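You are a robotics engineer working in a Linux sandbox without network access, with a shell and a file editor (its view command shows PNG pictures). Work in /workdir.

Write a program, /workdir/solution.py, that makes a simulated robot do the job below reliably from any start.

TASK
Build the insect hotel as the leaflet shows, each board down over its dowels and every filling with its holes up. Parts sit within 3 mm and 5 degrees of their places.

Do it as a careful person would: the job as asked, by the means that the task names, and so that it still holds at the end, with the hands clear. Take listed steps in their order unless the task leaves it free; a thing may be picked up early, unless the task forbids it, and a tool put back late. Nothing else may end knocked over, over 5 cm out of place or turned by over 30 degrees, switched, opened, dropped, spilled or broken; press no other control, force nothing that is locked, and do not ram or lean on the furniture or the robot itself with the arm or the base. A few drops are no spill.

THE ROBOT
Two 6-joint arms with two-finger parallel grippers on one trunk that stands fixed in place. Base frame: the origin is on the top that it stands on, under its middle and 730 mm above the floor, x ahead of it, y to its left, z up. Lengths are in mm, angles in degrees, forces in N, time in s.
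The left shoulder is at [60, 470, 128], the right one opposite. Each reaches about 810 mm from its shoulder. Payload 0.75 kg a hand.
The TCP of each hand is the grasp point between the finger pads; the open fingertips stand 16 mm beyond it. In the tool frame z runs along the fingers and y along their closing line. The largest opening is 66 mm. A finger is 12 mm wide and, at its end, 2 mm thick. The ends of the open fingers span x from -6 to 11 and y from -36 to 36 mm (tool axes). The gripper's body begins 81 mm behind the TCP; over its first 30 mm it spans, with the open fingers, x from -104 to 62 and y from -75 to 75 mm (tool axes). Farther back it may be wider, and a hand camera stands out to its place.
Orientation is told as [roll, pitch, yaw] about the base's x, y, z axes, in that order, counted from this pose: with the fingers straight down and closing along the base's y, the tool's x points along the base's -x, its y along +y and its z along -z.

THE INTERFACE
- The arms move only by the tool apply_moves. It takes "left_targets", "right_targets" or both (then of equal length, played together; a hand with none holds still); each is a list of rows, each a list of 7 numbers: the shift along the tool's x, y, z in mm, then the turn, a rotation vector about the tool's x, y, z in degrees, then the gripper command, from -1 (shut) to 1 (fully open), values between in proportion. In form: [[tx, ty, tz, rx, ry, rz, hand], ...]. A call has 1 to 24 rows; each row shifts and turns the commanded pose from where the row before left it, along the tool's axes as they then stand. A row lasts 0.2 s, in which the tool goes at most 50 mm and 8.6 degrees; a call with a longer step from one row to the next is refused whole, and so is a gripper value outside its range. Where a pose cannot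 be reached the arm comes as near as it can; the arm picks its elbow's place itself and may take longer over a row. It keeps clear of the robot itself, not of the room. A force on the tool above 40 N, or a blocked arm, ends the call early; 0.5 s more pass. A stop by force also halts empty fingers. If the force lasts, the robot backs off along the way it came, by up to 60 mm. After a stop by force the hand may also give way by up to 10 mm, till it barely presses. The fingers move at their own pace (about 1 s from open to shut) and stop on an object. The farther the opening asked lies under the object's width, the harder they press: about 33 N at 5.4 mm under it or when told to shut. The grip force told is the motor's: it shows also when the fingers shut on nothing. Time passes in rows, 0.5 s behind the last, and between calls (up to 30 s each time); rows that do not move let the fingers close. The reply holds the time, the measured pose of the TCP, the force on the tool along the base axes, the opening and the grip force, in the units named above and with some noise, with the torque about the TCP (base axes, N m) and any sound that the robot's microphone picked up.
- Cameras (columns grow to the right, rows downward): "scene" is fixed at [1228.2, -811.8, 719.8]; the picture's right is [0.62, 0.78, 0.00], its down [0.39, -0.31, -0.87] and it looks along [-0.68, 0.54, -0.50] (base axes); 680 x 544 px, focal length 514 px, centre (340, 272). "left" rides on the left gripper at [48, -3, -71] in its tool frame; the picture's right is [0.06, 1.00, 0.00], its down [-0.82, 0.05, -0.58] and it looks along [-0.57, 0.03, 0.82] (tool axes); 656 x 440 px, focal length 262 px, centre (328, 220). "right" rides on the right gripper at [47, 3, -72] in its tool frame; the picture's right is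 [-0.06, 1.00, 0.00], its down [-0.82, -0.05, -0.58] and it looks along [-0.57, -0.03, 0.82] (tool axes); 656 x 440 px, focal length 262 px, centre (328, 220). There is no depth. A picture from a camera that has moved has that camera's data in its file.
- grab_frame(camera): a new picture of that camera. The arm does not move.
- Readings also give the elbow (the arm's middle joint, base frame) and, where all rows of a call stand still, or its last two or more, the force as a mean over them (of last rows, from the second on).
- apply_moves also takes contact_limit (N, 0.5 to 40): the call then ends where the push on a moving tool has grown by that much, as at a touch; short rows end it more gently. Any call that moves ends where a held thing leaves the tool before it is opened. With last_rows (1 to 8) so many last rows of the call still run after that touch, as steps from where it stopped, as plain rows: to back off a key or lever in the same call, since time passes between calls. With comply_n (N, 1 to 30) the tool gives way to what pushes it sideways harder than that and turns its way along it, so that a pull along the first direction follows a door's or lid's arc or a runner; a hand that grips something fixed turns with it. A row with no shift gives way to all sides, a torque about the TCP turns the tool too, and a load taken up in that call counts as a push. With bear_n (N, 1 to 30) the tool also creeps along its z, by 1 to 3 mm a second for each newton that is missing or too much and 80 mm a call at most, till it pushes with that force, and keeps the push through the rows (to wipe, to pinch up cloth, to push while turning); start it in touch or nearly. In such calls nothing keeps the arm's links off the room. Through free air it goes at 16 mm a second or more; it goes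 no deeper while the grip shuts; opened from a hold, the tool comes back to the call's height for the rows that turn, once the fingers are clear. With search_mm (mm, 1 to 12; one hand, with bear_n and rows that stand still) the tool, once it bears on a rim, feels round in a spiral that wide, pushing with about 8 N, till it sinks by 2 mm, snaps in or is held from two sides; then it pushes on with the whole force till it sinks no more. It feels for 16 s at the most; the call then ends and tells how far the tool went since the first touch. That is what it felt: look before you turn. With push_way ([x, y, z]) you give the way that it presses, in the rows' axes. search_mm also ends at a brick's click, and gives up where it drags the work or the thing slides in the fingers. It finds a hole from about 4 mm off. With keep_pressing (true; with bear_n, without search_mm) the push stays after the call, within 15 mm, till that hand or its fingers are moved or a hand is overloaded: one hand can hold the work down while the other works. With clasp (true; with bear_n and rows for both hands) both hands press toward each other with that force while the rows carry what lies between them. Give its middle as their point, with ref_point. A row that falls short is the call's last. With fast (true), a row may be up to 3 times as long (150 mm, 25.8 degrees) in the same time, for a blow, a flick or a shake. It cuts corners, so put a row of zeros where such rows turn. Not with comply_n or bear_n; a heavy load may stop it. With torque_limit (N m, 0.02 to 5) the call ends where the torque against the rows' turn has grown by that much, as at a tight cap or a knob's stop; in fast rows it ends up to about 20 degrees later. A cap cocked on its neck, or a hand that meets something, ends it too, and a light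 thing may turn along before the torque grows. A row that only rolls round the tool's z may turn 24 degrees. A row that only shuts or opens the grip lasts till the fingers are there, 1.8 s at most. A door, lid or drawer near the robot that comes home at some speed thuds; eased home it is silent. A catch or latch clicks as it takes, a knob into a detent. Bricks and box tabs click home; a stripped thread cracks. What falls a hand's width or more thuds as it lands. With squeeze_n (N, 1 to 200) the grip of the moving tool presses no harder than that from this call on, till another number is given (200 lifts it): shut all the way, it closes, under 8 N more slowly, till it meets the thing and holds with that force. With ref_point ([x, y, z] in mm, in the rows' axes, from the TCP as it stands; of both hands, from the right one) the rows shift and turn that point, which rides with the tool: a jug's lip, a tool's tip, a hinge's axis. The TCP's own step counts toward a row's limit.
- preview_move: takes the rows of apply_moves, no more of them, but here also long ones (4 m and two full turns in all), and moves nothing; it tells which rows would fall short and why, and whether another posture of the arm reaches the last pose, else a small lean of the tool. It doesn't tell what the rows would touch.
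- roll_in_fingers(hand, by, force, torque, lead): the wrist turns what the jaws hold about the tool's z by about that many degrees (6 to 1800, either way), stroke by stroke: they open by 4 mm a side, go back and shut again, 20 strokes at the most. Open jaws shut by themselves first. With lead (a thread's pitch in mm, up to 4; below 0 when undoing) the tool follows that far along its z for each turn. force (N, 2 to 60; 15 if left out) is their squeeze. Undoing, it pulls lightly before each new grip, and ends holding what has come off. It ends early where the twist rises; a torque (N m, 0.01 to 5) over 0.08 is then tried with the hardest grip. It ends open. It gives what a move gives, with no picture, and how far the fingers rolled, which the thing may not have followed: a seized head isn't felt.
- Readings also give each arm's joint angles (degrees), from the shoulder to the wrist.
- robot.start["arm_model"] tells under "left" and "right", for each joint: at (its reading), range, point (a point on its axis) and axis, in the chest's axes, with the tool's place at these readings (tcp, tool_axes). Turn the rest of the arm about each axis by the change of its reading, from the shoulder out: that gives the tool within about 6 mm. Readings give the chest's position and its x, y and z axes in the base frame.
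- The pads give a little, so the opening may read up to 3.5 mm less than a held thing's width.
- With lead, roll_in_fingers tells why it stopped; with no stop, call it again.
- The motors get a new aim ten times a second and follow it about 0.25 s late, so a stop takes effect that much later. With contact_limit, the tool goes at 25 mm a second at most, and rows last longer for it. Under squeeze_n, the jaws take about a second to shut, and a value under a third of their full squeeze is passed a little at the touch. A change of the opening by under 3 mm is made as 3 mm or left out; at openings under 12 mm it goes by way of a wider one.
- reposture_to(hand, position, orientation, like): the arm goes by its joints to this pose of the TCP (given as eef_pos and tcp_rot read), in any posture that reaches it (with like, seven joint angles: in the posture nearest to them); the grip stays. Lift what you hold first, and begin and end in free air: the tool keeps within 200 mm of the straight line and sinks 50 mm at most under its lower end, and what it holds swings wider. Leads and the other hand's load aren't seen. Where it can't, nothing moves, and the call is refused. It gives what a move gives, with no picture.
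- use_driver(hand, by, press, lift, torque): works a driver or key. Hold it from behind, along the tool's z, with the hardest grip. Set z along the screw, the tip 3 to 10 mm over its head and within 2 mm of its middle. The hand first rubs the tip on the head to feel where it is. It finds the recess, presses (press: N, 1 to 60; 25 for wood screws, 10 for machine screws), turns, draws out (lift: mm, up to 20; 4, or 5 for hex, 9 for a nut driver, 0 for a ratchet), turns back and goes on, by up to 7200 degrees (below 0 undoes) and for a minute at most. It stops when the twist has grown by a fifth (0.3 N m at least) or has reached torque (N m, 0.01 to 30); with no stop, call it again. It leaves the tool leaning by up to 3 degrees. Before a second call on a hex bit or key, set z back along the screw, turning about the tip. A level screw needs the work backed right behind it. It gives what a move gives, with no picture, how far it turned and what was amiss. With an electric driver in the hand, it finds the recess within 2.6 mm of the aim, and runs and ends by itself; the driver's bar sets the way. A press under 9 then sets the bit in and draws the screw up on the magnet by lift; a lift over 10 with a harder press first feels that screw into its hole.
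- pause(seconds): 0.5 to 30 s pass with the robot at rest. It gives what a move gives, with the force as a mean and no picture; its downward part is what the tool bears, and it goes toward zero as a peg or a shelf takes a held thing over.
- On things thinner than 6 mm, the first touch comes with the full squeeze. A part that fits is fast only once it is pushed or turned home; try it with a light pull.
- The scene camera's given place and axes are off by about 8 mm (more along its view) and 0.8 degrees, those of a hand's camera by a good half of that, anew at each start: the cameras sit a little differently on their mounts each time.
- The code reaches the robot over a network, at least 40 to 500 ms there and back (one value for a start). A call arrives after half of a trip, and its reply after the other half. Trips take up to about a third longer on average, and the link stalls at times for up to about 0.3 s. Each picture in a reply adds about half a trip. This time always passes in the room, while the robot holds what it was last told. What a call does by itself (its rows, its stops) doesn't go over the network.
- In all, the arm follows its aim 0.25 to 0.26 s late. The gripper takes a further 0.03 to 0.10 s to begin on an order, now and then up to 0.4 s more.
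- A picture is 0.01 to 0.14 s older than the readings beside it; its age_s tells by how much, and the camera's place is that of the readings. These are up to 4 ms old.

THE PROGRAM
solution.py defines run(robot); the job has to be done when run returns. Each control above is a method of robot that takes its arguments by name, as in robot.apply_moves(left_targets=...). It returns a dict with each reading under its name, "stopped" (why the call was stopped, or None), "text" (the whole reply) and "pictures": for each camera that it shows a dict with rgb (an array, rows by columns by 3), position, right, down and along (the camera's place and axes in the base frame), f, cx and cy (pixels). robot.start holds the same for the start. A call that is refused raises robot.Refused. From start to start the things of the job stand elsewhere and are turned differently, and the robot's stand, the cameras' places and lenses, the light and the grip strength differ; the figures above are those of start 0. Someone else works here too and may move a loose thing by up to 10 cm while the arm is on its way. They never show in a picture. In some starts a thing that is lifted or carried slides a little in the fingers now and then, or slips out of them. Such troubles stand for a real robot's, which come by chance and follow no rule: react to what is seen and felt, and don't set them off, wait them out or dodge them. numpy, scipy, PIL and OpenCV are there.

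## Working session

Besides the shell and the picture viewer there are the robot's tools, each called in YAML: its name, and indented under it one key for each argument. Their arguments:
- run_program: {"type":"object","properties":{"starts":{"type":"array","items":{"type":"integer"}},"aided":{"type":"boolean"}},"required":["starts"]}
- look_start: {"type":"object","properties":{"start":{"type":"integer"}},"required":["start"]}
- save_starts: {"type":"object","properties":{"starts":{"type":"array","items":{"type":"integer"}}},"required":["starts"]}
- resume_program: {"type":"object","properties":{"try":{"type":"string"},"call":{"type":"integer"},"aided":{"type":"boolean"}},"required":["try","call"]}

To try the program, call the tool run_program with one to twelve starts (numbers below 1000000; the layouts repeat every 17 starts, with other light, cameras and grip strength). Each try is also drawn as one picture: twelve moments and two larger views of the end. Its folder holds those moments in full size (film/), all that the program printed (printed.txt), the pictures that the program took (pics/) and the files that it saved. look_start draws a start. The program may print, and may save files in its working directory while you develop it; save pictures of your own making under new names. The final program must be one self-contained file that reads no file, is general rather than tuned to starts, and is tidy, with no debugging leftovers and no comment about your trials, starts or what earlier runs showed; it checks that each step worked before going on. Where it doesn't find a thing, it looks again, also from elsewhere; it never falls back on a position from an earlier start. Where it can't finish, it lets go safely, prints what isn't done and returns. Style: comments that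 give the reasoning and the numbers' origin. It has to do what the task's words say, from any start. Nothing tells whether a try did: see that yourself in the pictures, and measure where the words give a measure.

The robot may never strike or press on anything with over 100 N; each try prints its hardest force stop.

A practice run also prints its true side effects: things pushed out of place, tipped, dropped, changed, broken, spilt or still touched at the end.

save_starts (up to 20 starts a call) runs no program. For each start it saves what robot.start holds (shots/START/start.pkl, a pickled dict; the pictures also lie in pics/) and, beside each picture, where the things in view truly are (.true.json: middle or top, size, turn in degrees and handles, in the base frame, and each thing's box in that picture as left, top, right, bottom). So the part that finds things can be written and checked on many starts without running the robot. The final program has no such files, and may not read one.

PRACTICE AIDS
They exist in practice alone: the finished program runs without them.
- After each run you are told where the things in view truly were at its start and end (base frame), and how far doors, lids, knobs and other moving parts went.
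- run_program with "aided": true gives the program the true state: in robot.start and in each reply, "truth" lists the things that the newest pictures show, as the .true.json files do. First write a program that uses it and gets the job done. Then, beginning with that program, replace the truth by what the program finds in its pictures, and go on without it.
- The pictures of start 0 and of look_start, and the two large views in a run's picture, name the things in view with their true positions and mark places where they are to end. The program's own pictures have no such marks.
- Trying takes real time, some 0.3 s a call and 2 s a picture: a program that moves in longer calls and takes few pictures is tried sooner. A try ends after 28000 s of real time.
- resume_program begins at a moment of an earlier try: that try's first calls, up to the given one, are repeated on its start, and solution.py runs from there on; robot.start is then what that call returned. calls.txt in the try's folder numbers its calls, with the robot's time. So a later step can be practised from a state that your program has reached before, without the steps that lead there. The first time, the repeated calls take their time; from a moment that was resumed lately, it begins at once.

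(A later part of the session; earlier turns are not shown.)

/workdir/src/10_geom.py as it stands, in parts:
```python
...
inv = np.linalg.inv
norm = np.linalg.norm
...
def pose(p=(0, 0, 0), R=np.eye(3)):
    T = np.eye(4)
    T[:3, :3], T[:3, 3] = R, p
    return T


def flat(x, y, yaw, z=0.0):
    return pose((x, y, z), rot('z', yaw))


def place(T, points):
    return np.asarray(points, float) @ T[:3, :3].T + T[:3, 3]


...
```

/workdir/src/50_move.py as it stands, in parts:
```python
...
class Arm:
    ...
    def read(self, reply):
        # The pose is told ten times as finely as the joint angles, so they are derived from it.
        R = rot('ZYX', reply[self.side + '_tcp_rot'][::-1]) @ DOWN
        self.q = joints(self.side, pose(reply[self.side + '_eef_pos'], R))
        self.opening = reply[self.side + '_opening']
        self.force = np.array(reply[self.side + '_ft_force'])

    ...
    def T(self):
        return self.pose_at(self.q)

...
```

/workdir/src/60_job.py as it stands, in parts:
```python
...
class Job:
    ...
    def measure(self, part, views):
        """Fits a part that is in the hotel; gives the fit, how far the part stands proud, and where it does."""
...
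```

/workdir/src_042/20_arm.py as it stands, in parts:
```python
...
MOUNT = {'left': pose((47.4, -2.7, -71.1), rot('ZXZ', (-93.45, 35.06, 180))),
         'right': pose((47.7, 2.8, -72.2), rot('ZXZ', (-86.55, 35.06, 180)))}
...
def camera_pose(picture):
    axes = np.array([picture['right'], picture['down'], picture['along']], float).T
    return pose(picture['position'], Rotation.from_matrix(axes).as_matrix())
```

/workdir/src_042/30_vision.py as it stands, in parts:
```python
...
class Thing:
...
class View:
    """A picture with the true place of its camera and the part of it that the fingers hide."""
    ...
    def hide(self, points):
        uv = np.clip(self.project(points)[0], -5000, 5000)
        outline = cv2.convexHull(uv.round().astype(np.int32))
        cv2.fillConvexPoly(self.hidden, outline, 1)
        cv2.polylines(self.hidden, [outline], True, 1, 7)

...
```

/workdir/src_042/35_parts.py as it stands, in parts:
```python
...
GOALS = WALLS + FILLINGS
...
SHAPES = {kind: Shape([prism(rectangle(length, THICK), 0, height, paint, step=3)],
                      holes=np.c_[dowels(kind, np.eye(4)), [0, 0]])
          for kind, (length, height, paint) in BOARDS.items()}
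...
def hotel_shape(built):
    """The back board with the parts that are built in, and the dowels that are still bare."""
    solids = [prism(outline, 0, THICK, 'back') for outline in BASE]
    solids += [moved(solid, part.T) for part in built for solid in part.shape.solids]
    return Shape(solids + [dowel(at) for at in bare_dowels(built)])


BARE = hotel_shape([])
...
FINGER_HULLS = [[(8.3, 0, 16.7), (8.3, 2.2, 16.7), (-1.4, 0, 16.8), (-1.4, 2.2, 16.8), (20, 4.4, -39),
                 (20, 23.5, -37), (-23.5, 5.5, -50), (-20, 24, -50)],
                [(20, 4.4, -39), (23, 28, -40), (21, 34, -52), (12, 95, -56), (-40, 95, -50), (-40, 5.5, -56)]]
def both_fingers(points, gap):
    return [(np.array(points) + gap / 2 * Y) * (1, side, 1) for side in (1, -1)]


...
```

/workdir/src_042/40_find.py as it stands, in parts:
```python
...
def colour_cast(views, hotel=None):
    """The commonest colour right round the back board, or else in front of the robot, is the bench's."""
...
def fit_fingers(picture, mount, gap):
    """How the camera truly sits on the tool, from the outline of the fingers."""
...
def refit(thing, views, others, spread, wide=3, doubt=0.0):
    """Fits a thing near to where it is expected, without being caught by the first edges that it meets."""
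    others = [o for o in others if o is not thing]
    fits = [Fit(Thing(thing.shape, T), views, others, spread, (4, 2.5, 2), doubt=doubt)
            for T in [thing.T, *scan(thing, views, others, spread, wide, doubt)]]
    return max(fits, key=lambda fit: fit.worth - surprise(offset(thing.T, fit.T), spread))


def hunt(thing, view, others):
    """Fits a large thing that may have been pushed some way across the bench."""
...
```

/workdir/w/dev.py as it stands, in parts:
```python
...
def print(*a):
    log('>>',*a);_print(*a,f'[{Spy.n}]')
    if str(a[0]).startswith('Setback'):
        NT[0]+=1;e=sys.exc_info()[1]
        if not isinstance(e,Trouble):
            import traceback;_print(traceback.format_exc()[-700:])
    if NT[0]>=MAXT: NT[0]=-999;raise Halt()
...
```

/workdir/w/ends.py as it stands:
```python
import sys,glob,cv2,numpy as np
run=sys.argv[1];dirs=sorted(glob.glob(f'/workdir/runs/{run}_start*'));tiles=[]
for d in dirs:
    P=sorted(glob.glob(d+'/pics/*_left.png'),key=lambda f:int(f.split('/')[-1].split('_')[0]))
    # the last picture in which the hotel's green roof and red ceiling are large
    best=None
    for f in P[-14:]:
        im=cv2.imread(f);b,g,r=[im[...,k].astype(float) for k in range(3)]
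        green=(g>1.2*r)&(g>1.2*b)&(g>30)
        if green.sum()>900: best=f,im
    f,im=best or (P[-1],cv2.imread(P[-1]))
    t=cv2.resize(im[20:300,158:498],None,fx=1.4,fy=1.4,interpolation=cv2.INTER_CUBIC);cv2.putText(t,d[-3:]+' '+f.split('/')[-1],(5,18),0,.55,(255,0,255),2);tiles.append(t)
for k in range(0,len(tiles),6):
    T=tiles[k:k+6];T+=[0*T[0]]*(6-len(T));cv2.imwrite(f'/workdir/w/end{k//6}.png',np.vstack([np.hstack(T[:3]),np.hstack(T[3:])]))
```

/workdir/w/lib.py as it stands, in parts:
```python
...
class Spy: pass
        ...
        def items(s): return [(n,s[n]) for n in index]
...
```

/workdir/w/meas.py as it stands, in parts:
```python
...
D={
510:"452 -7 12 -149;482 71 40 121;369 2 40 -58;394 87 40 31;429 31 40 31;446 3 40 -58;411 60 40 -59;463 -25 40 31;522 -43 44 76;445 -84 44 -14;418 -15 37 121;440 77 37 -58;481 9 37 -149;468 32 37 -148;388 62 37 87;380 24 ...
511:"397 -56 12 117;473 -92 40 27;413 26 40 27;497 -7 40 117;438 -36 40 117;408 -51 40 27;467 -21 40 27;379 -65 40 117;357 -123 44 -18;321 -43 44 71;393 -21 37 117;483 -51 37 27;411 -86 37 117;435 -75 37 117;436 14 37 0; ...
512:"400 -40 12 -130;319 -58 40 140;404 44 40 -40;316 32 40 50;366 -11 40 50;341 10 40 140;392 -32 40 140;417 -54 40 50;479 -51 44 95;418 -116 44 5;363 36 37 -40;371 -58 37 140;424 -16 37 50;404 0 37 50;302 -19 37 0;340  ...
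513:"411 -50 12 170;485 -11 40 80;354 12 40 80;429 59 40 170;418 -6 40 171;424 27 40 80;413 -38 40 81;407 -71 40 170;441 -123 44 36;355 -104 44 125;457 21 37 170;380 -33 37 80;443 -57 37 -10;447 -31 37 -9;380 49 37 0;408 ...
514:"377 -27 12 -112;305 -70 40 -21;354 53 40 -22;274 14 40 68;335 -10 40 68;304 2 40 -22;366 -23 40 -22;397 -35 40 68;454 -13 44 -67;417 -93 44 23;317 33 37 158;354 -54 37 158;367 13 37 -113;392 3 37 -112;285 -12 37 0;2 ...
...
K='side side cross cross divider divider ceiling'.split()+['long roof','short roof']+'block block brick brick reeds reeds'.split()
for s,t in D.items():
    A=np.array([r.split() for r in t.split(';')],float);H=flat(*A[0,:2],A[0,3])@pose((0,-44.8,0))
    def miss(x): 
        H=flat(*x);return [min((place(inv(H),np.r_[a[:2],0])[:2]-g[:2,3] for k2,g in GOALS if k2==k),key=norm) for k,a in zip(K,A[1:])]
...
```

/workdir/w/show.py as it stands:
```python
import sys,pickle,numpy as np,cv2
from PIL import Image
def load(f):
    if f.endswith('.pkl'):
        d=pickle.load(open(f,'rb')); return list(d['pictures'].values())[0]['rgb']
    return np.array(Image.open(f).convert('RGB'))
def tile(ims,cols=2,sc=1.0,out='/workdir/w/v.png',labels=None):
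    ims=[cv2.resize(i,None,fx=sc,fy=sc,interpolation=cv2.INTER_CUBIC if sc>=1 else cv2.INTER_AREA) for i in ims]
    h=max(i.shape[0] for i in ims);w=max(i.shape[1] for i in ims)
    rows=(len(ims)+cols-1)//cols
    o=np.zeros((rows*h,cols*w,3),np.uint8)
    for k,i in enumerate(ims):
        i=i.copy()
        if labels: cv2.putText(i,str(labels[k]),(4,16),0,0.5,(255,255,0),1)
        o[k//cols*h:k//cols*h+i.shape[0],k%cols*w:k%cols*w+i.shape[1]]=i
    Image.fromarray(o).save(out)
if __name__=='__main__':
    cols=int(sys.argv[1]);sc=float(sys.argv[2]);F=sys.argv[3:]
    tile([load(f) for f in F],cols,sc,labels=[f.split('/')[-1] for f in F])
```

View /workdir/w/end0.png

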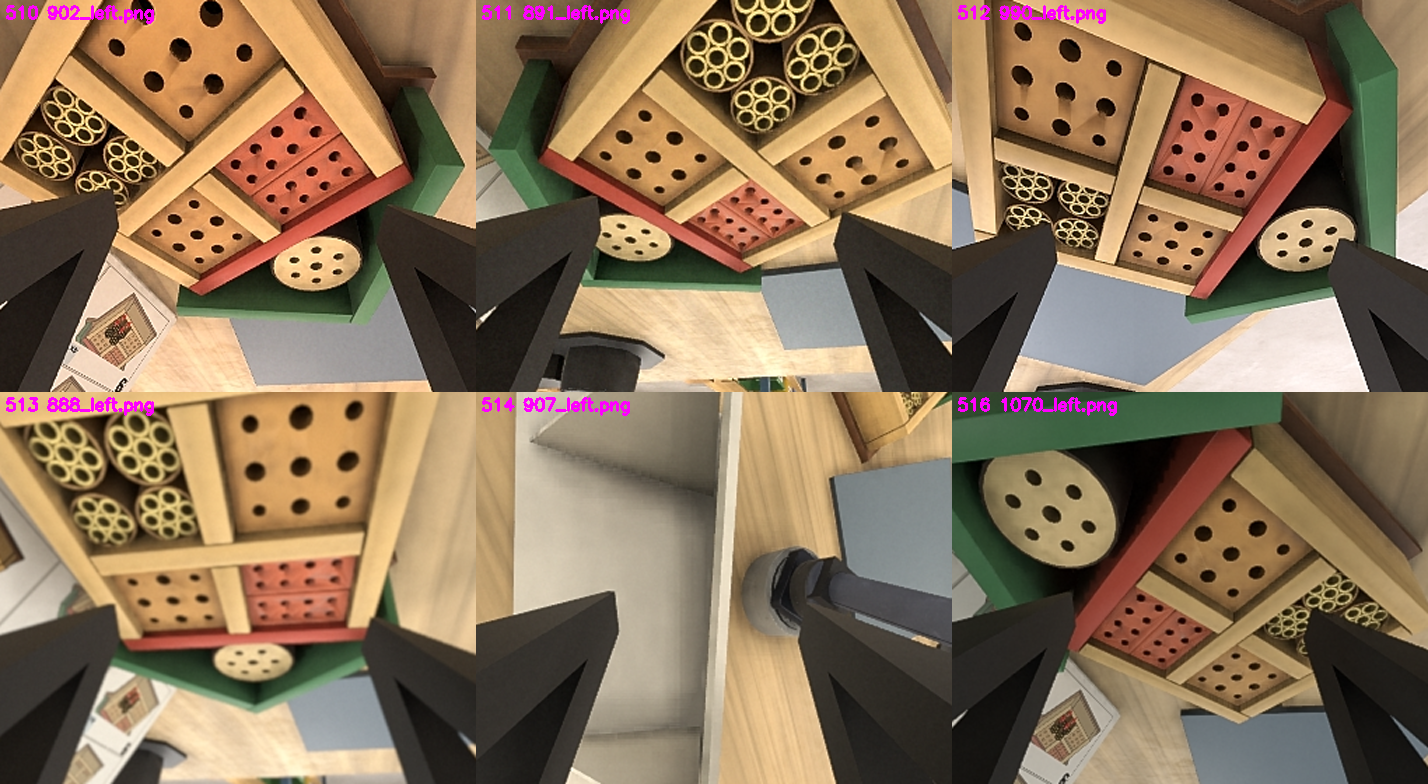

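View /workdir/w/end1.png

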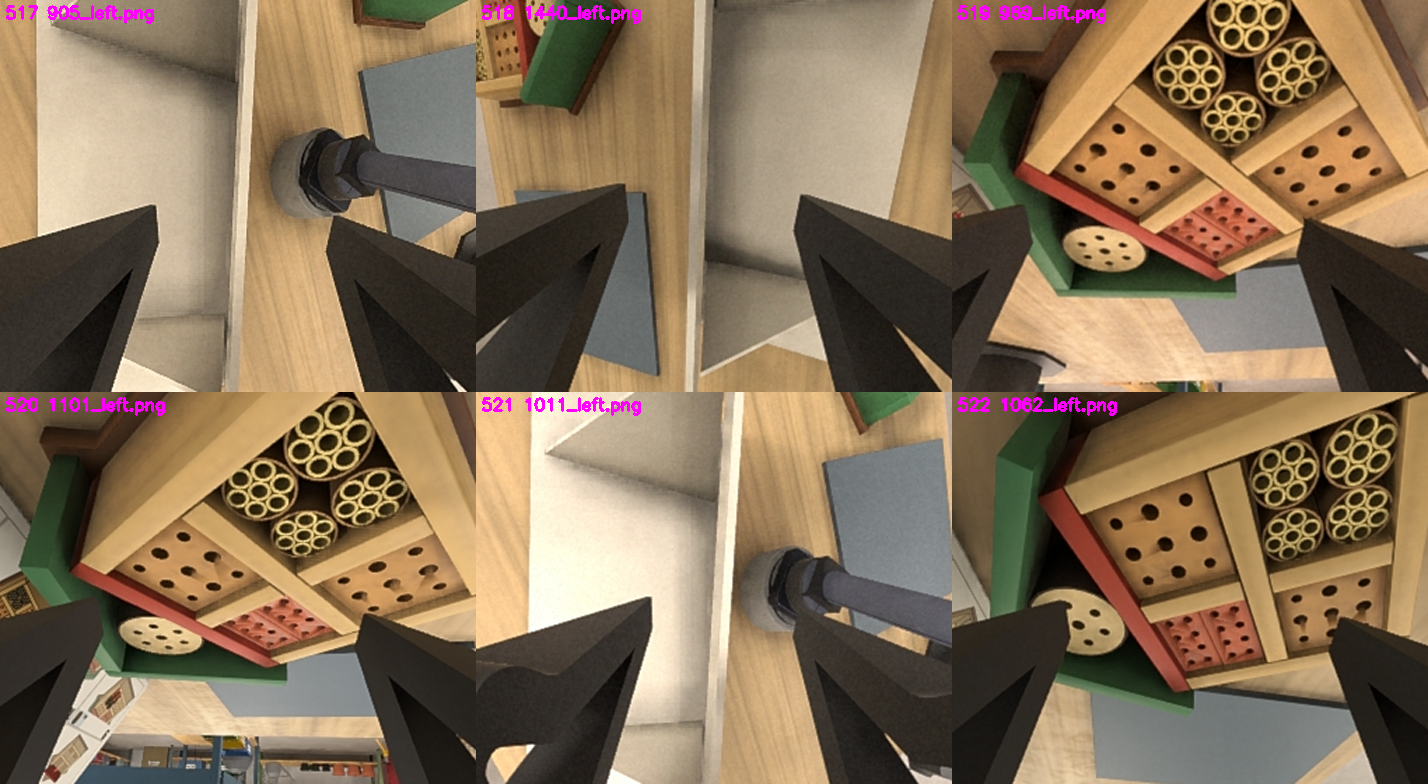

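```bash
cd /workdir && export OMP_NUM_THREADS=1 OPENBLAS_NUM_THREADS=1 && sed -i 's/for f in P\[-14:\]:/for f in P[-22:]:/; s/if green.sum()>900: best=f,im/red=(r>1.9*g)\&(r>70)\n        if green[20:300,158:498].sum()>900 and red[20:300,158:498].sum()>2500: best=f,im/' w/ends.py && python3 w/ends.py 044 && cat >> w/meas.py <<'E'
    print('    ',np.round(miss(x)[9:],1).tolist(), np.round([place(inv(flat(*x)),np.r_[a[:2],0])[:2]-(33,-33) for a in A[-2:]],1).tolist())
E
python3 w/meas.py; python3 - <<'E'
import json
L=json.load(open('/workdir/shots/0/pics/000_scene.true.json'));L=L if isinstance(L,list) else L['things']
for l in L: print(l)
E
```

```text
510 max off 1.3 reeds max yaw 0.6 dz 0.5
     [[0.1, 1.0], [-0.6, -0.1], [-0.2, -0.2], [-1.1, 0.4], [-0.9, -0.9], [-1.3, 0.4]] [[-14.4, -14.4], [12.2, 13.9]]
511 max off 1.7 reeds max yaw 0.7 dz 0.5
     [[0.4, 0.3], [-0.8, -0.6], [0.3, -0.0], [-0.7, 0.6], [-1.1, -1.3], [-0.6, -0.2]] [[12.4, 12.2], [-14.1, -13.7]]
512 max off 2.7 reeds max yaw 0.1 dz 0.5
     [[-0.8, 0.2], [-0.1, 0.9], [-0.4, 0.9], [0.3, 2.2], [1.1, 2.5], [-1.0, 0.7]] [[14.6, -11.0], [-14.5, 14.2]]
513 max off 1.8 reeds max yaw 0.6 dz 0.5
     [[-0.7, 0.2], [0.2, 0.3], [0.1, -0.0], [0.5, 0.6], [0.4, -1.0], [-1.3, 1.2]] [[13.9, -14.5], [-14.8, -12.3]]
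514 max off 1.6 brick max yaw 1.2 dz 0.5
     [[-0.7, 0.2], [0.4, 0.8], [-0.6, 1.5], [-0.6, 1.4], [0.5, 0.6], [0.4, 0.6]] [[-13.0, -12.9], [13.9, -12.9]]
516 max off 1.5 block max yaw 0.2 dz 0.5
     [[0.9, 1.2], [-1.5, -0.1], [0.3, -0.4], [-0.1, 0.4], [1.0, -0.2], [0.5, -0.4]] [[-12.5, 13.3], [14.0, -13.9]]
517 max off 2.3 reeds max yaw 0.2 dz 0.5
     [[0.1, 0.4], [-0.6, 0.1], [-0.1, 1.2], [0.0, 2.0], [-2.0, -1.2], [-1.8, -1.3]] [[11.5, 12.3], [11.7, -14.8]]
518 max off 3.4 reeds max yaw 0.1 dz 0.5
     [[-1.2, 0.0], [0.4, 0.8], [0.8, 0.4], [0.4, 0.5], [-0.9, -0.8], [-2.0, -2.7]] [[-14.4, -14.3], [11.5, 10.8]]
519 max off 1.4 brick max yaw 0.6 dz 0.5
     [[-0.9, -0.8], [0.0, 0.9], [0.1, 1.4], [0.1, 0.2], [-1.1, -0.1], [-0.7, 0.9]] [[-14.6, -13.6], [-14.2, 14.4]]
520 max off 1.4 block max yaw 0.0 dz 0.5
     [[-1.3, -0.4], [0.6, 0.8], [-0.1, 1.1], [1.1, 0.2], [-1.0, 0.4], [-0.6, -0.5]] [[-14.5, 13.9], [12.9, 13.0]]
521 max off 1.4 block max yaw 0.6 dz 0.5
     [[0.3, 1.4], [-1.2, -0.2], [1.2, -0.0], [-0.0, 1.0], [0.0, 0.0], [-0.3, 0.6]] [[13.5, 13.5], [13.2, -12.9]]
522 max off 2.0 reeds max yaw 0.3 dz 0.5
     [[-1.5, -0.1], [-0.1, 0.6], [1.0, -0.3], [-0.7, 0.8], [-0.4, -0.4], [-1.8, -0.7]] [[-13.9, -13.9], [11.7, -14.2]]
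{'name': 'hotel back board', 'centre': [498.0, 23.0, 12.0], 'size': [196.0, 246.0, 24.0], 'yaw': -178.0, 'tilt': 0, 'foot_top_z': [0.0, 24.0], 'box': [376, 267, 466, 319]}
{'name': 'hotel side board', 'centre': [574.0, -310.0, 37.0], 'size': [131.0, 12.0, 55.0], 'yaw': 88.0, 'tilt': 0, 'foot_top_z': [9.0, 64.0], 'box': [297, 331, 353, 379]}
{'name': 'hotel side board', 'centre': [407.0, -306.0, 37.0], 'size': [131.0, 12.0, 55.0], 'yaw': 88.0, 'tilt': 0, 'foot_top_z': [9.0, 64.0], 'box': [255, 296, 307, 338]}
{'name': 'hotel cross board', 'centre': [490.0, -308.0, 37.0], 'size': [118.0, 12.0, 55.0], 'yaw': 88.0, 'tilt': 0, 'foot_top_z': [9.0, 64.0], 'box': [278, 314, 326, 356]}
{'name': 'hotel cross board', 'centre': [658.0, -312.0, 37.0], 'size': [118.0, 12.0, 55.0], 'yaw': 88.0, 'tilt': 0, 'foot_top_z': [9.0, 64.0], 'box': [325, 353, 377, 402]}
{'name': 'hotel divider', 'centre': [596.0, -179.0, 37.0], 'size': [52.0, 12.0, 55.0], 'yaw': 88.0, 'tilt': 0, 'foot_top_z': [9.0, 64.0], 'box': [368, 319, 391, 351]}
{'name': 'hotel divider', 'centre': [486.0, -176.0, 37.0], 'size': [52.0, 12.0, 55.0], 'yaw': 88.0, 'tilt': 0, 'foot_top_z': [9.0, 64.0], 'box': [338, 297, 359, 325]}
{'name': 'hotel ceiling board', 'centre': [532.0, -309.0, 37.0], 'size': [144.0, 12.0, 55.0], 'yaw': 88.0, 'tilt': 0, 'foot_top_z': [9.0, 64.0], 'box': [283, 321, 343, 369]}
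{'name': 'long roof board', 'centre': [449.0, -307.0, 41.0], 'size': [130.0, 12.0, 64.0], 'yaw': 88.0, 'tilt': 0, 'foot_top_z': [9.0, 73.0], 'box': [265, 301, 318, 347]}
{'name': 'short roof board', 'centre': [616.0, -311.0, 41.0], 'size': [117.0, 12.0, 64.0], 'yaw': 88.0, 'tilt': 0, 'foot_top_z': [9.0, 73.0], 'box': [312, 339, 363, 389]}
{'name': 'drilled nest block', 'centre': [592.0, 225.0, 34.0], 'size': [53.0, 53.0, 50.0], 'yaw': 143.0, 'tilt': 0, 'foot_top_z': [9.0, 59.0], 'box': [478, 263, 506, 290]}
{'name': 'drilled nest block', 'centre': [543.0, 420.0, 34.0], 'size': [53.0, 53.0, 50.0], 'yaw': -45.0, 'tilt': 0, 'foot_top_z': [9.0, 59.0], 'box': [507, 236, 532, 260]}
{'name': 'clay nest brick', 'centre': [513.0, 322.0, 34.0], 'size': [53.0, 26.0, 50.0], 'yaw': -79.0, 'tilt': 0, 'foot_top_z': [9.0, 59.0], 'box': [480, 242, 499, 264]}
{'name': 'clay nest brick', 'centre': [687.0, 423.0, 13.0], 'size': [53.0, 26.0, 50.0], 'yaw': -86.0, 'tilt': 90, 'foot_top_z': [0.0, 26.0], 'box': [550, 263, 578, 284]}
{'name': 'reed bundle', 'centre': [399.0, 432.0, 34.0], 'size': [26.0, 26.0, 50.0], 'yaw': 131.0, 'tilt': 0, 'foot_top_z': [9.0, 59.0], 'box': [476, 220, 487, 238]}
{'name': 'reed bundle', 'centre': [509.0, 209.0, 34.0], 'size': [26.0, 26.0, 50.0], 'yaw': 33.0, 'tilt': 0, 'foot_top_z': [9.0, 59.0], 'box': [457, 255, 469, 276]}
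```

View /workdir/w/end1.png

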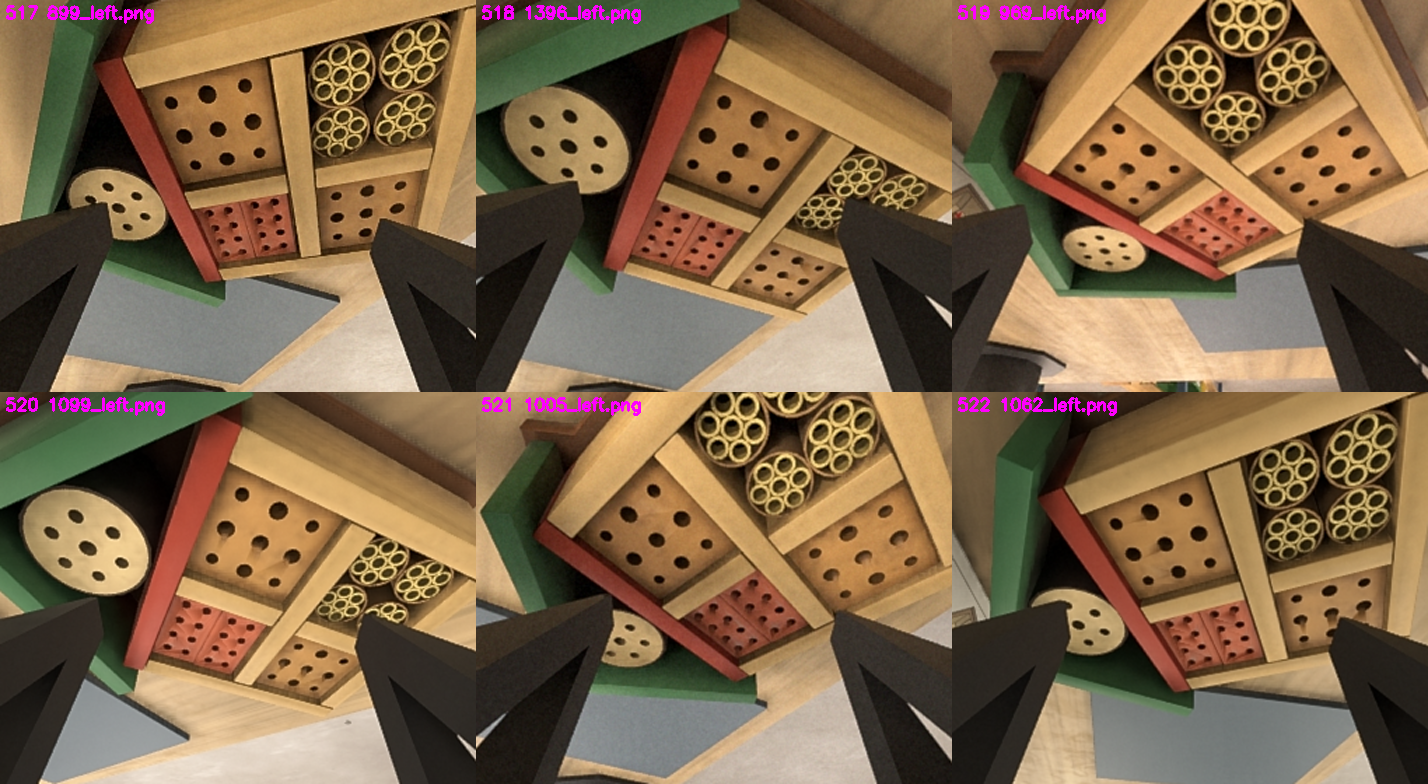

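```bash
cd /workdir && export OMP_NUM_THREADS=1 OPENBLAS_NUM_THREADS=1 && cat > w/meas2.py <<'E'
src=open('/workdir/w/meas.py').read();exec(src[:src.index('for s,t in D.items()')])
parts=[Thing(SHAPES[k],T.copy(),k) for k,T in GOALS];FULL=hotel_shape(parts)
def pics(d):
    P=sorted(glob.glob(d+'/pics/*_left.png'),key=lambda f:int(f.split('/')[-1].split('_')[0]))[-22:];out=[]
    for f in P:
        im=cv2.imread(f);b,g,r=[im[...,k].astype(float) for k in range(3)]
        if ((g>1.2*r)&(g>1.2*b)&(g>30))[:300,158:498].sum()>500 and ((r>1.7*g)&(r>70))[20:300,158:498].sum()>1500: out.append(f)
    return out[-4:]
OUT={}
for s in map(int,sys.argv[1:]):
    A=np.array([r.split() for r in D[s].split(';')],float);H=flat(*A[0,:2],A[0,3])@pose((0,-44.8,0))
    def miss(x):
        H=flat(*x);return [min((place(inv(H),np.r_[a[:2],0])[:2]-g[:2,3] for k2,g in GOALS if k2==k),key=norm) for k,a in zip(K,A[1:])]
    x=least_squares(lambda x:np.ravel(miss(x)[:9]),[*H[:2,3],A[0,3]]).x;H=flat(*x);V=[]
    for f in pics(f'/workdir/runs/044_start{s}'):
        j=json.load(open(f[:-3]+'json'));pic=dict(rgb=np.array(Image.open(f).convert('RGB')),f=j.get('f',261.7),cx=328,cy=220)
        C=camera_pose(j) if 'position' in j else None
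        if C is None: print(j);sys.exit()
        fg=fit_fingers(pic,MOUNT['left'],66);Tt=C@fg.T
        def mk(bal):
            v=View(pic,C,bal)
            for hull in FINGER_HULLS:
                for p in both_fingers(hull,66): v.hide(place(Tt,p))
            return v
        v=mk(np.zeros(3));v=mk(colour_cast([v],Thing(BARE,H)));hot=Thing(FULL,H)
        hot.T=hunt(hot,v,[]).T;fit=refit(hot,[v],[],(6,6,6,2,2,2));hot.T=fit.T;fit=refit(hot,[v],[],(2,2,1.5,.4,.4,.7))
        v.T=inv(fit.T)@v.T;v.share=fit.share;v.name=f[-13:];V.append(v)
    OUT[s]=V,[place(inv(H),np.r_[a[:2],0])[:2] for a in A[-2:]]
    pickle.dump(OUT[s],open(f'/tmp/end{s}.pk','wb'))
    print(s,[(v.name,round(v.share,2)) for v in V],flush=True)
E
(python3 w/meas2.py 510 511 512 513 514 516 > /tmp/a.txt 2>&1 & python3 w/meas2.py 517 518 519 520 521 522 > /tmp/b.txt 2>&1; wait); cat /tmp/a.txt /tmp/b.txt
```

```text
510 [('/896_left.png', 0.8), ('/898_left.png', 0.79), ('/900_left.png', 0.8), ('/902_left.png', 0.78)]
511 [('/883_left.png', 0.7), ('/885_left.png', 0.77), ('/888_left.png', 0.68), ('/891_left.png', 0.78)]
512 [('/984_left.png', 0.74), ('/986_left.png', 0.24), ('/988_left.png', 0.76), ('/990_left.png', 0.76)]
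513 [('/881_left.png', 0.76), ('/883_left.png', 0.82), ('/886_left.png', 0.76), ('/888_left.png', 0.77)]
514 [('/894_left.png', 0.75), ('/896_left.png', 0.68), ('/898_left.png', 0.86), ('/900_left.png', 0.72)]
516 [('1064_left.png', 0.71), ('1066_left.png', 0.74), ('1068_left.png', 0.65), ('1070_left.png', 0.71)]
517 [('/885_left.png', 0.72), ('/887_left.png', 0.77), ('/897_left.png', 0.74), ('/899_left.png', 0.8)]
518 [('1390_left.png', 0.73), ('1392_left.png', 0.73), ('1394_left.png', 0.66), ('1396_left.png', 0.71)]
519 [('/961_left.png', 0.71), ('/963_left.png', 0.74), ('/966_left.png', 0.67), ('/969_left.png', 0.79)]
520 [('1095_left.png', 0.75), ('1097_left.png', 0.75), ('1099_left.png', 0.68), ('1101_left.png', 0.78)]
521 [('/998_left.png', 0.69), ('1001_left.png', 0.64), ('1003_left.png', 0.66), ('1005_left.png', 0.71)]
522 [('1055_left.png', 0.71), ('1058_left.png', 0.74), ('1060_left.png', 0.69), ('1062_left.png', 0.77)]
```

```bash
cd /workdir && export OMP_NUM_THREADS=1 OPENBLAS_NUM_THREADS=1 && cat > w/meas3.py <<'E'
exec(open('/workdir/w/lib.py').read())
np.set_printoptions(precision=1)
job=Job.__new__(Job);job.hotel=Thing(BARE,np.eye(4));job.built=[Thing(SHAPES[k],T.copy(),k) for k,T in GOALS];E=[]
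for f in sorted(glob.glob('/tmp/end5*.pk')):
    V,tr=pickle.load(open(f,'rb'));V=[v for v in V if v.share>.5];print(f[-6:-3])
    for p in job.built[13:]:
        row=[]
        for vs in (V[:-2],V[-2:],V):
            fit,proud,_=job.measure(p,vs);top=place(fit.T,50*Z)-place(p.T,50*Z);mid=place(fit.T,35*Z)-place(p.T,35*Z)
            row.append(f'{top[:2]} z{top[2]:4.1f} s{fit.share:.2f} n{fit.count:3d}')
            if vs is not V: last=top
        t=[a-p.T[:2,3] for a in tr if norm(a-p.T[:2,3])<8]
        if t: E.append(np.r_[last[:2]-t[0],top[:2]-t[0]])
        print('  ',p.kind,np.sign(p.T[:2,3]-(33,-33)),' | '.join(row),round(norm(top[:2]),1),'TRUE' if t else '',t[0] if t else '')
print(np.mean(E,0).round(2).tolist(),np.std(E,0).round(2).tolist())
E
python3 w/meas3.py
```

```text
510
   reeds [-1. -1.] [0. 0.] z 0.0 s0.00 n  0 | [-0.8 -0.7] z 0.3 s0.87 n 67 | [-0.8 -0.7] z 0.3 s0.87 n 67 1.1 TRUE [-0.9 -0.9]
   reeds [-1.  1.] [0. 0.] z 0.0 s0.00 n  0 | [-0.6  0.7] z-0.1 s0.81 n 70 | [-0.6  0.7] z-0.1 s0.81 n 70 0.9  
   reeds [ 1. -1.] [0. 0.] z 0.0 s0.00 n  0 | [ 0.4 -0.4] z 0.1 s0.92 n 66 | [ 0.4 -0.4] z 0.1 s0.92 n 66 0.6  
   reeds [1. 1.] [0. 0.] z 0.0 s0.00 n  0 | [-1.   0.6] z 0.3 s0.88 n 65 | [-1.   0.6] z 0.3 s0.88 n 65 1.1 TRUE [-1.3  0.4]
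   log [-1.  1.] [-1.2 -1.7] z 0.2 s0.78 n 99 | [-0.9 -1.7] z 0.3 s0.71 n 78 | [-1.1 -1.7] z 0.3 s0.76 n177 2.1  
511
   reeds [-1. -1.] [-1.3 -0.9] z-0.6 s0.81 n 31 | [-0.9 -0.4] z-0.4 s0.73 n 60 | [-0.9 -0.5] z-0.4 s0.75 n 91 1.0 TRUE [-0.6 -0.2]
   reeds [-1.  1.] [-0.9 -1.4] z-0.2 s0.82 n 22 | [-0.8 -0.9] z-0.3 s0.85 n 54 | [-0.8 -0.9] z-0.3 s0.87 n 76 1.2  
   reeds [ 1. -1.] [-0.6 -1.2] z-1.0 s0.84 n 25 | [ 0.4 -0.3] z 1.0 s0.61 n 36 | [-0.1 -0. ] z-0.3 s0.71 n 59 0.1  
   reeds [1. 1.] [-0.7 -2.5] z-0.7 s0.88 n 17 | [-3.2  0.3] z-5.1 s0.79 n 38 | [-3.2  0.4] z-5.1 s0.80 n 50 3.2 TRUE [-1.1 -1.3]
   log [-1.  1.] [ 0.6 -0.6] z 0.1 s0.75 n 96 | [ 0.9 -0.5] z 0.3 s0.76 n 80 | [ 0.7 -0.6] z 0.2 s0.77 n178 0.9  
512
   reeds [-1. -1.] [0. 0.] z 0.0 s0.00 n  0 | [-0.3 -0.3] z 0.2 s0.84 n 64 | [-0.3 -0.3] z 0.2 s0.84 n 64 0.5  
   reeds [-1.  1.] [0. 0.] z 0.0 s0.00 n  0 | [-0.6  0.7] z 0.2 s0.73 n 82 | [-0.6  0.7] z 0.2 s0.73 n 82 0.9 TRUE [-1.   0.7]
   reeds [ 1. -1.] [0. 0.] z 0.0 s0.00 n  0 | [0.7 2.1] z 0.2 s0.84 n 32 | [0.7 2.1] z 0.2 s0.84 n 32 2.2 TRUE [1.1 2.5]
   reeds [1. 1.] [0. 0.] z 0.0 s0.00 n  0 | [0.2 0.8] z 0.0 s0.79 n 85 | [0.2 0.8] z 0.0 s0.79 n 85 0.8  
   log [-1.  1.] [1.7 1.5] z-0.2 s0.94 n 50 | [1.7 1.2] z 0.1 s0.76 n 94 | [1.7 1.2] z 0.0 s0.81 n143 2.1  
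513
   reeds [-1. -1.] [-0.5  0.7] z-0.4 s0.86 n 14 | [-0.5  0.5] z-0.7 s0.60 n 57 | [-0.8  0.6] z-0.8 s0.64 n 69 1.0 TRUE [-1.3  1.2]
   reeds [-1.  1.] [-1.6  0.2] z-2.0 s0.79 n 28 | [-0.6  0.4] z-0.3 s0.69 n 55 | [-0.6  0.4] z-0.3 s0.74 n 84 0.7  
   reeds [ 1. -1.] [0. 0.] z 0.0 s0.00 n  0 | [ 0.  -0.3] z-0.2 s0.74 n 54 | [ 0.  -0.3] z-0.2 s0.74 n 54 0.3 TRUE [ 0.4 -1. ]
   reeds [1. 1.] [-0.4  0.6] z-0.2 s1.00 n  5 | [-0.1  0.3] z 0.2 s0.70 n 60 | [-0.2  0.5] z 0.2 s0.70 n 66 0.5  
   log [-1.  1.] [-2.7  0.2] z 0.4 s0.59 n 98 | [-3.  -0.1] z 0.6 s0.55 n 75 | [-2.8  0. ] z 0.5 s0.55 n173 2.8  
514
   reeds [-1. -1.] [-0.4  0.6] z 0.9 s1.00 n 17 | [ 0.1 -0.1] z 0.7 s0.85 n 48 | [0.2 0.1] z 0.3 s0.91 n 64 0.2 TRUE [0.5 0.6]
   reeds [-1.  1.] [ 0.3 -0.4] z-0.9 s0.89 n 19 | [-0.5 -0.7] z 0.6 s0.90 n 61 | [-0.5 -0.6] z 0.3 s0.85 n 81 0.7  
   reeds [ 1. -1.] [ 1.4 -0.6] z-1.1 s0.85 n 27 | [0.3 0.1] z 0.2 s0.86 n 58 | [0.3 0.1] z-0.0 s0.82 n 85 0.3 TRUE [0.4 0.6]
   reeds [1. 1.] [ 1.6 -1.3] z-1.6 s0.83 n 24 | [ 0.3 -0.1] z-0.4 s0.65 n 62 | [ 0.2 -0.2] z-0.2 s0.73 n 88 0.2  
   log [-1.  1.] [-0.3  2.6] z 0.2 s0.63 n125 | [-0.2  2.7] z 0.2 s0.66 n 74 | [-0.3  2.6] z 0.2 s0.67 n200 2.6  
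516
   reeds [-1. -1.] [0. 0.] z 0.0 s0.00 n  0 | [ 0.8 -0.9] z-0.3 s0.83 n 30 | [ 0.8 -0.9] z-0.3 s0.83 n 30 1.2  
   reeds [-1.  1.] [-0.7 -0.4] z 0.9 s1.00 n  3 | [0.5 0.1] z-0.4 s0.81 n 31 | [ 1.2 -1.1] z-1.1 s0.76 n 33 1.6 TRUE [ 1.  -0.2]
   reeds [ 1. -1.] [-0.2 -0.1] z-0.2 s0.76 n 25 | [ 0.  -0.7] z 0.0 s0.79 n 43 | [-0.1 -0.6] z-0.1 s0.83 n 70 0.6 TRUE [ 0.5 -0.4]
   reeds [1. 1.] [-1.5  0.5] z 6.7 s0.73 n 51 | [ 0.9 -0.9] z-1.1 s0.85 n 39 | [ 1.1 -0.4] z-0.6 s0.78 n 74 1.2  
   log [-1.  1.] [0.6 1.5] z 0.1 s0.76 n101 | [0.7 1.6] z 0.1 s0.67 n125 | [0.7 1.6] z 0.1 s0.70 n223 1.7  
517
   reeds [-1. -1.] [-0.8 -0.5] z-0.4 s0.78 n 64 | [-0.6 -0.3] z-0.3 s0.84 n 62 | [-0.6 -0.4] z-0.2 s0.81 n126 0.7  
   reeds [-1.  1.] [-1.   0.3] z-0.2 s0.86 n 72 | [-1.3  0.2] z-0.3 s0.88 n 57 | [-1.2  0.3] z-0.3 s0.87 n125 1.2  
   reeds [ 1. -1.] [-1.6 -0.9] z-0.5 s0.76 n 62 | [-1.5 -0.9] z-0.1 s0.78 n 63 | [-1.4 -0.9] z-0.3 s0.80 n125 1.7 TRUE [-1.8 -1.3]
   reeds [1. 1.] [0.5 0.3] z 5.4 s0.74 n 73 | [-1.9 -0.6] z 0.7 s0.81 n 58 | [0.6 0.4] z 5.6 s0.71 n140 0.7 TRUE [-2.  -1.2]
   log [-1.  1.] [-0.5 -1.4] z-0.4 s0.48 n 98 | [-0.8 -1.3] z-0.3 s0.55 n105 | [-0.7 -1.3] z 0.0 s0.55 n209 1.5  
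518
   reeds [-1. -1.] [-2.4 -1.5] z-2.1 s0.70 n 23 | [ 0.2 -1. ] z-0.7 s0.76 n 25 | [ 0.1 -1.3] z-0.9 s0.76 n 45 1.3 TRUE [-0.9 -0.8]
   reeds [-1.  1.] [-0.4 -0.5] z 0.4 s0.80 n 15 | [-0.1 -0.2] z 0.7 s0.64 n 36 | [-0.2 -0.5] z 0.3 s0.71 n 51 0.6  
   reeds [ 1. -1.] [-0.2 -0.8] z-0.3 s0.73 n 48 | [-0.3 -1.7] z-0.9 s0.89 n 44 | [-0.4 -1.4] z-0.8 s0.76 n 98 1.5  
   reeds [1. 1.] [ 0.2 -1.8] z-1.1 s0.76 n 38 | [-0.3 -1.8] z-0.6 s0.77 n 43 | [-1.3 -2.8] z-0.7 s0.74 n 84 3.1 TRUE [-2.  -2.7]
   log [-1.  1.] [1.1 0.4] z 0.3 s0.71 n105 | [1.2 0.4] z 0.1 s0.58 n121 | [1.1 0.4] z 0.2 s0.64 n227 1.2  
519
   reeds [-1. -1.] [-1.4 -2. ] z-1.4 s0.89 n 28 | [-0.3 -0.4] z 0.1 s0.84 n 37 | [-0.3 -0.4] z 0.0 s0.78 n 68 0.5 TRUE [-1.1 -0.1]
   reeds [-1.  1.] [ 1.7 -0.3] z-6.0 s0.80 n 15 | [-0.5  0.7] z-0.9 s0.69 n 51 | [-0.4  0.7] z-0.8 s0.64 n 73 0.8 TRUE [-0.7  0.9]
   reeds [ 1. -1.] [-0.9 -1.2] z-0.4 s0.83 n 24 | [-1.4  0.2] z-2.7 s0.73 n 26 | [-0.6 -0.8] z 0.2 s0.88 n 48 1.0  
   reeds [1. 1.] [-0.5  0.5] z 1.1 s0.88 n 17 | [-1.5  0.4] z-1.4 s0.82 n 34 | [-1.2 -0.1] z-0.4 s0.69 n 49 1.2  
   log [-1.  1.] [0.7 1.4] z 0.4 s0.64 n 99 | [0.5 1.4] z 0.3 s0.76 n 80 | [0.6 1.4] z 0.3 s0.69 n179 1.6  
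520
   reeds [-1. -1.] [-1.2 -1. ] z-0.7 s0.83 n 29 | [-1.2  0. ] z-0.7 s0.77 n 43 | [-0.8 -0.1] z-0.3 s0.81 n 74 0.8  
   reeds [-1.  1.] [-2.4  2.5] z 1.4 s0.72 n 25 | [-0.9 -0.3] z-0.3 s0.79 n 57 | [-0.9 -0.3] z-0.4 s0.73 n 82 1.0 TRUE [-1.   0.4]
   reeds [ 1. -1.] [-0.1 -0.9] z-0.9 s0.74 n 27 | [-0.2 -0.3] z-0.1 s0.70 n 53 | [-0.  -0.2] z-0.0 s0.82 n 79 0.2  
   reeds [1. 1.] [-0.5 -0.3] z-1.1 s0.65 n 20 | [ 0.9 -1.4] z 1.5 s0.67 n 52 | [-0.6 -0.3] z-0.9 s0.73 n 70 0.7 TRUE [-0.6 -0.5]
   log [-1.  1.] [-0.3 -0.9] z 0.3 s0.73 n102 | [-0.5 -1. ] z 0.4 s0.64 n101 | [-0.4 -1. ] z 0.3 s0.67 n203 1.0  
521
   reeds [-1. -1.] [0. 0.] z 0.0 s0.00 n  0 | [-0.5 -0.9] z-0.4 s0.74 n 76 | [-0.5 -0.9] z-0.4 s0.74 n 76 1.0  
   reeds [-1.  1.] [0. 0.] z 0.0 s0.00 n  0 | [-2.7 -0.8] z-5.1 s0.74 n 47 | [-2.7 -0.8] z-5.1 s0.74 n 47 2.8  
   reeds [ 1. -1.] [0. 0.] z 0.0 s0.00 n  0 | [-0.1 -0.4] z-1.8 s0.70 n 40 | [-0.1 -0.4] z-1.8 s0.70 n 40 0.4 TRUE [-0.3  0.6]
   reeds [1. 1.] [ 0.4 -0.5] z 4.3 s1.00 n  2 | [ 0.2 -0.4] z 0.3 s0.69 n 49 | [ 0.2 -0.4] z 0.3 s0.71 n 51 0.5 TRUE [0. 0.]
   log [-1.  1.] [0.1 1.8] z 0.4 s0.68 n116 | [0.1 1.8] z 0.4 s0.74 n 96 | [0.1 1.8] z 0.5 s0.68 n212 1.8  
522
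   reeds [-1. -1.] [-1.3 -0.9] z-0.9 s0.68 n 25 | [-0.1 -0.2] z 0.4 s0.75 n 61 | [-0.1 -0.2] z-0.1 s0.75 n 93 0.2 TRUE [-0.4 -0.4]
   reeds [-1.  1.] [-0.8 -0.5] z-3.5 s0.74 n 19 | [-1.1 -0.5] z-1.1 s0.77 n 69 | [-1.1 -0.6] z-1.1 s0.83 n 92 1.3  
   reeds [ 1. -1.] [-1.5 -2.3] z-1.0 s0.83 n 24 | [-1.4 -0.9] z-0.5 s0.79 n 73 | [-1.4 -0.9] z-0.4 s0.78 n 97 1.7 TRUE [-1.8 -0.7]
   reeds [1. 1.] [-0.9 -0.4] z-0.8 s0.68 n 19 | [-0.1 -0.5] z 0.0 s0.74 n 62 | [-0.4 -0.7] z-0.4 s0.68 n 79 0.8  
   log [-1.  1.] [ 1.5 -1. ] z 0.3 s0.69 n 93 | [ 1.3 -0.7] z 0.1 s0.49 n101 | [ 1.5 -0.9] z 0.3 s0.56 n195 1.7  
[0.16, -0.06, 0.18, -0.07] [0.74, 0.61, 0.78, 0.66]
```

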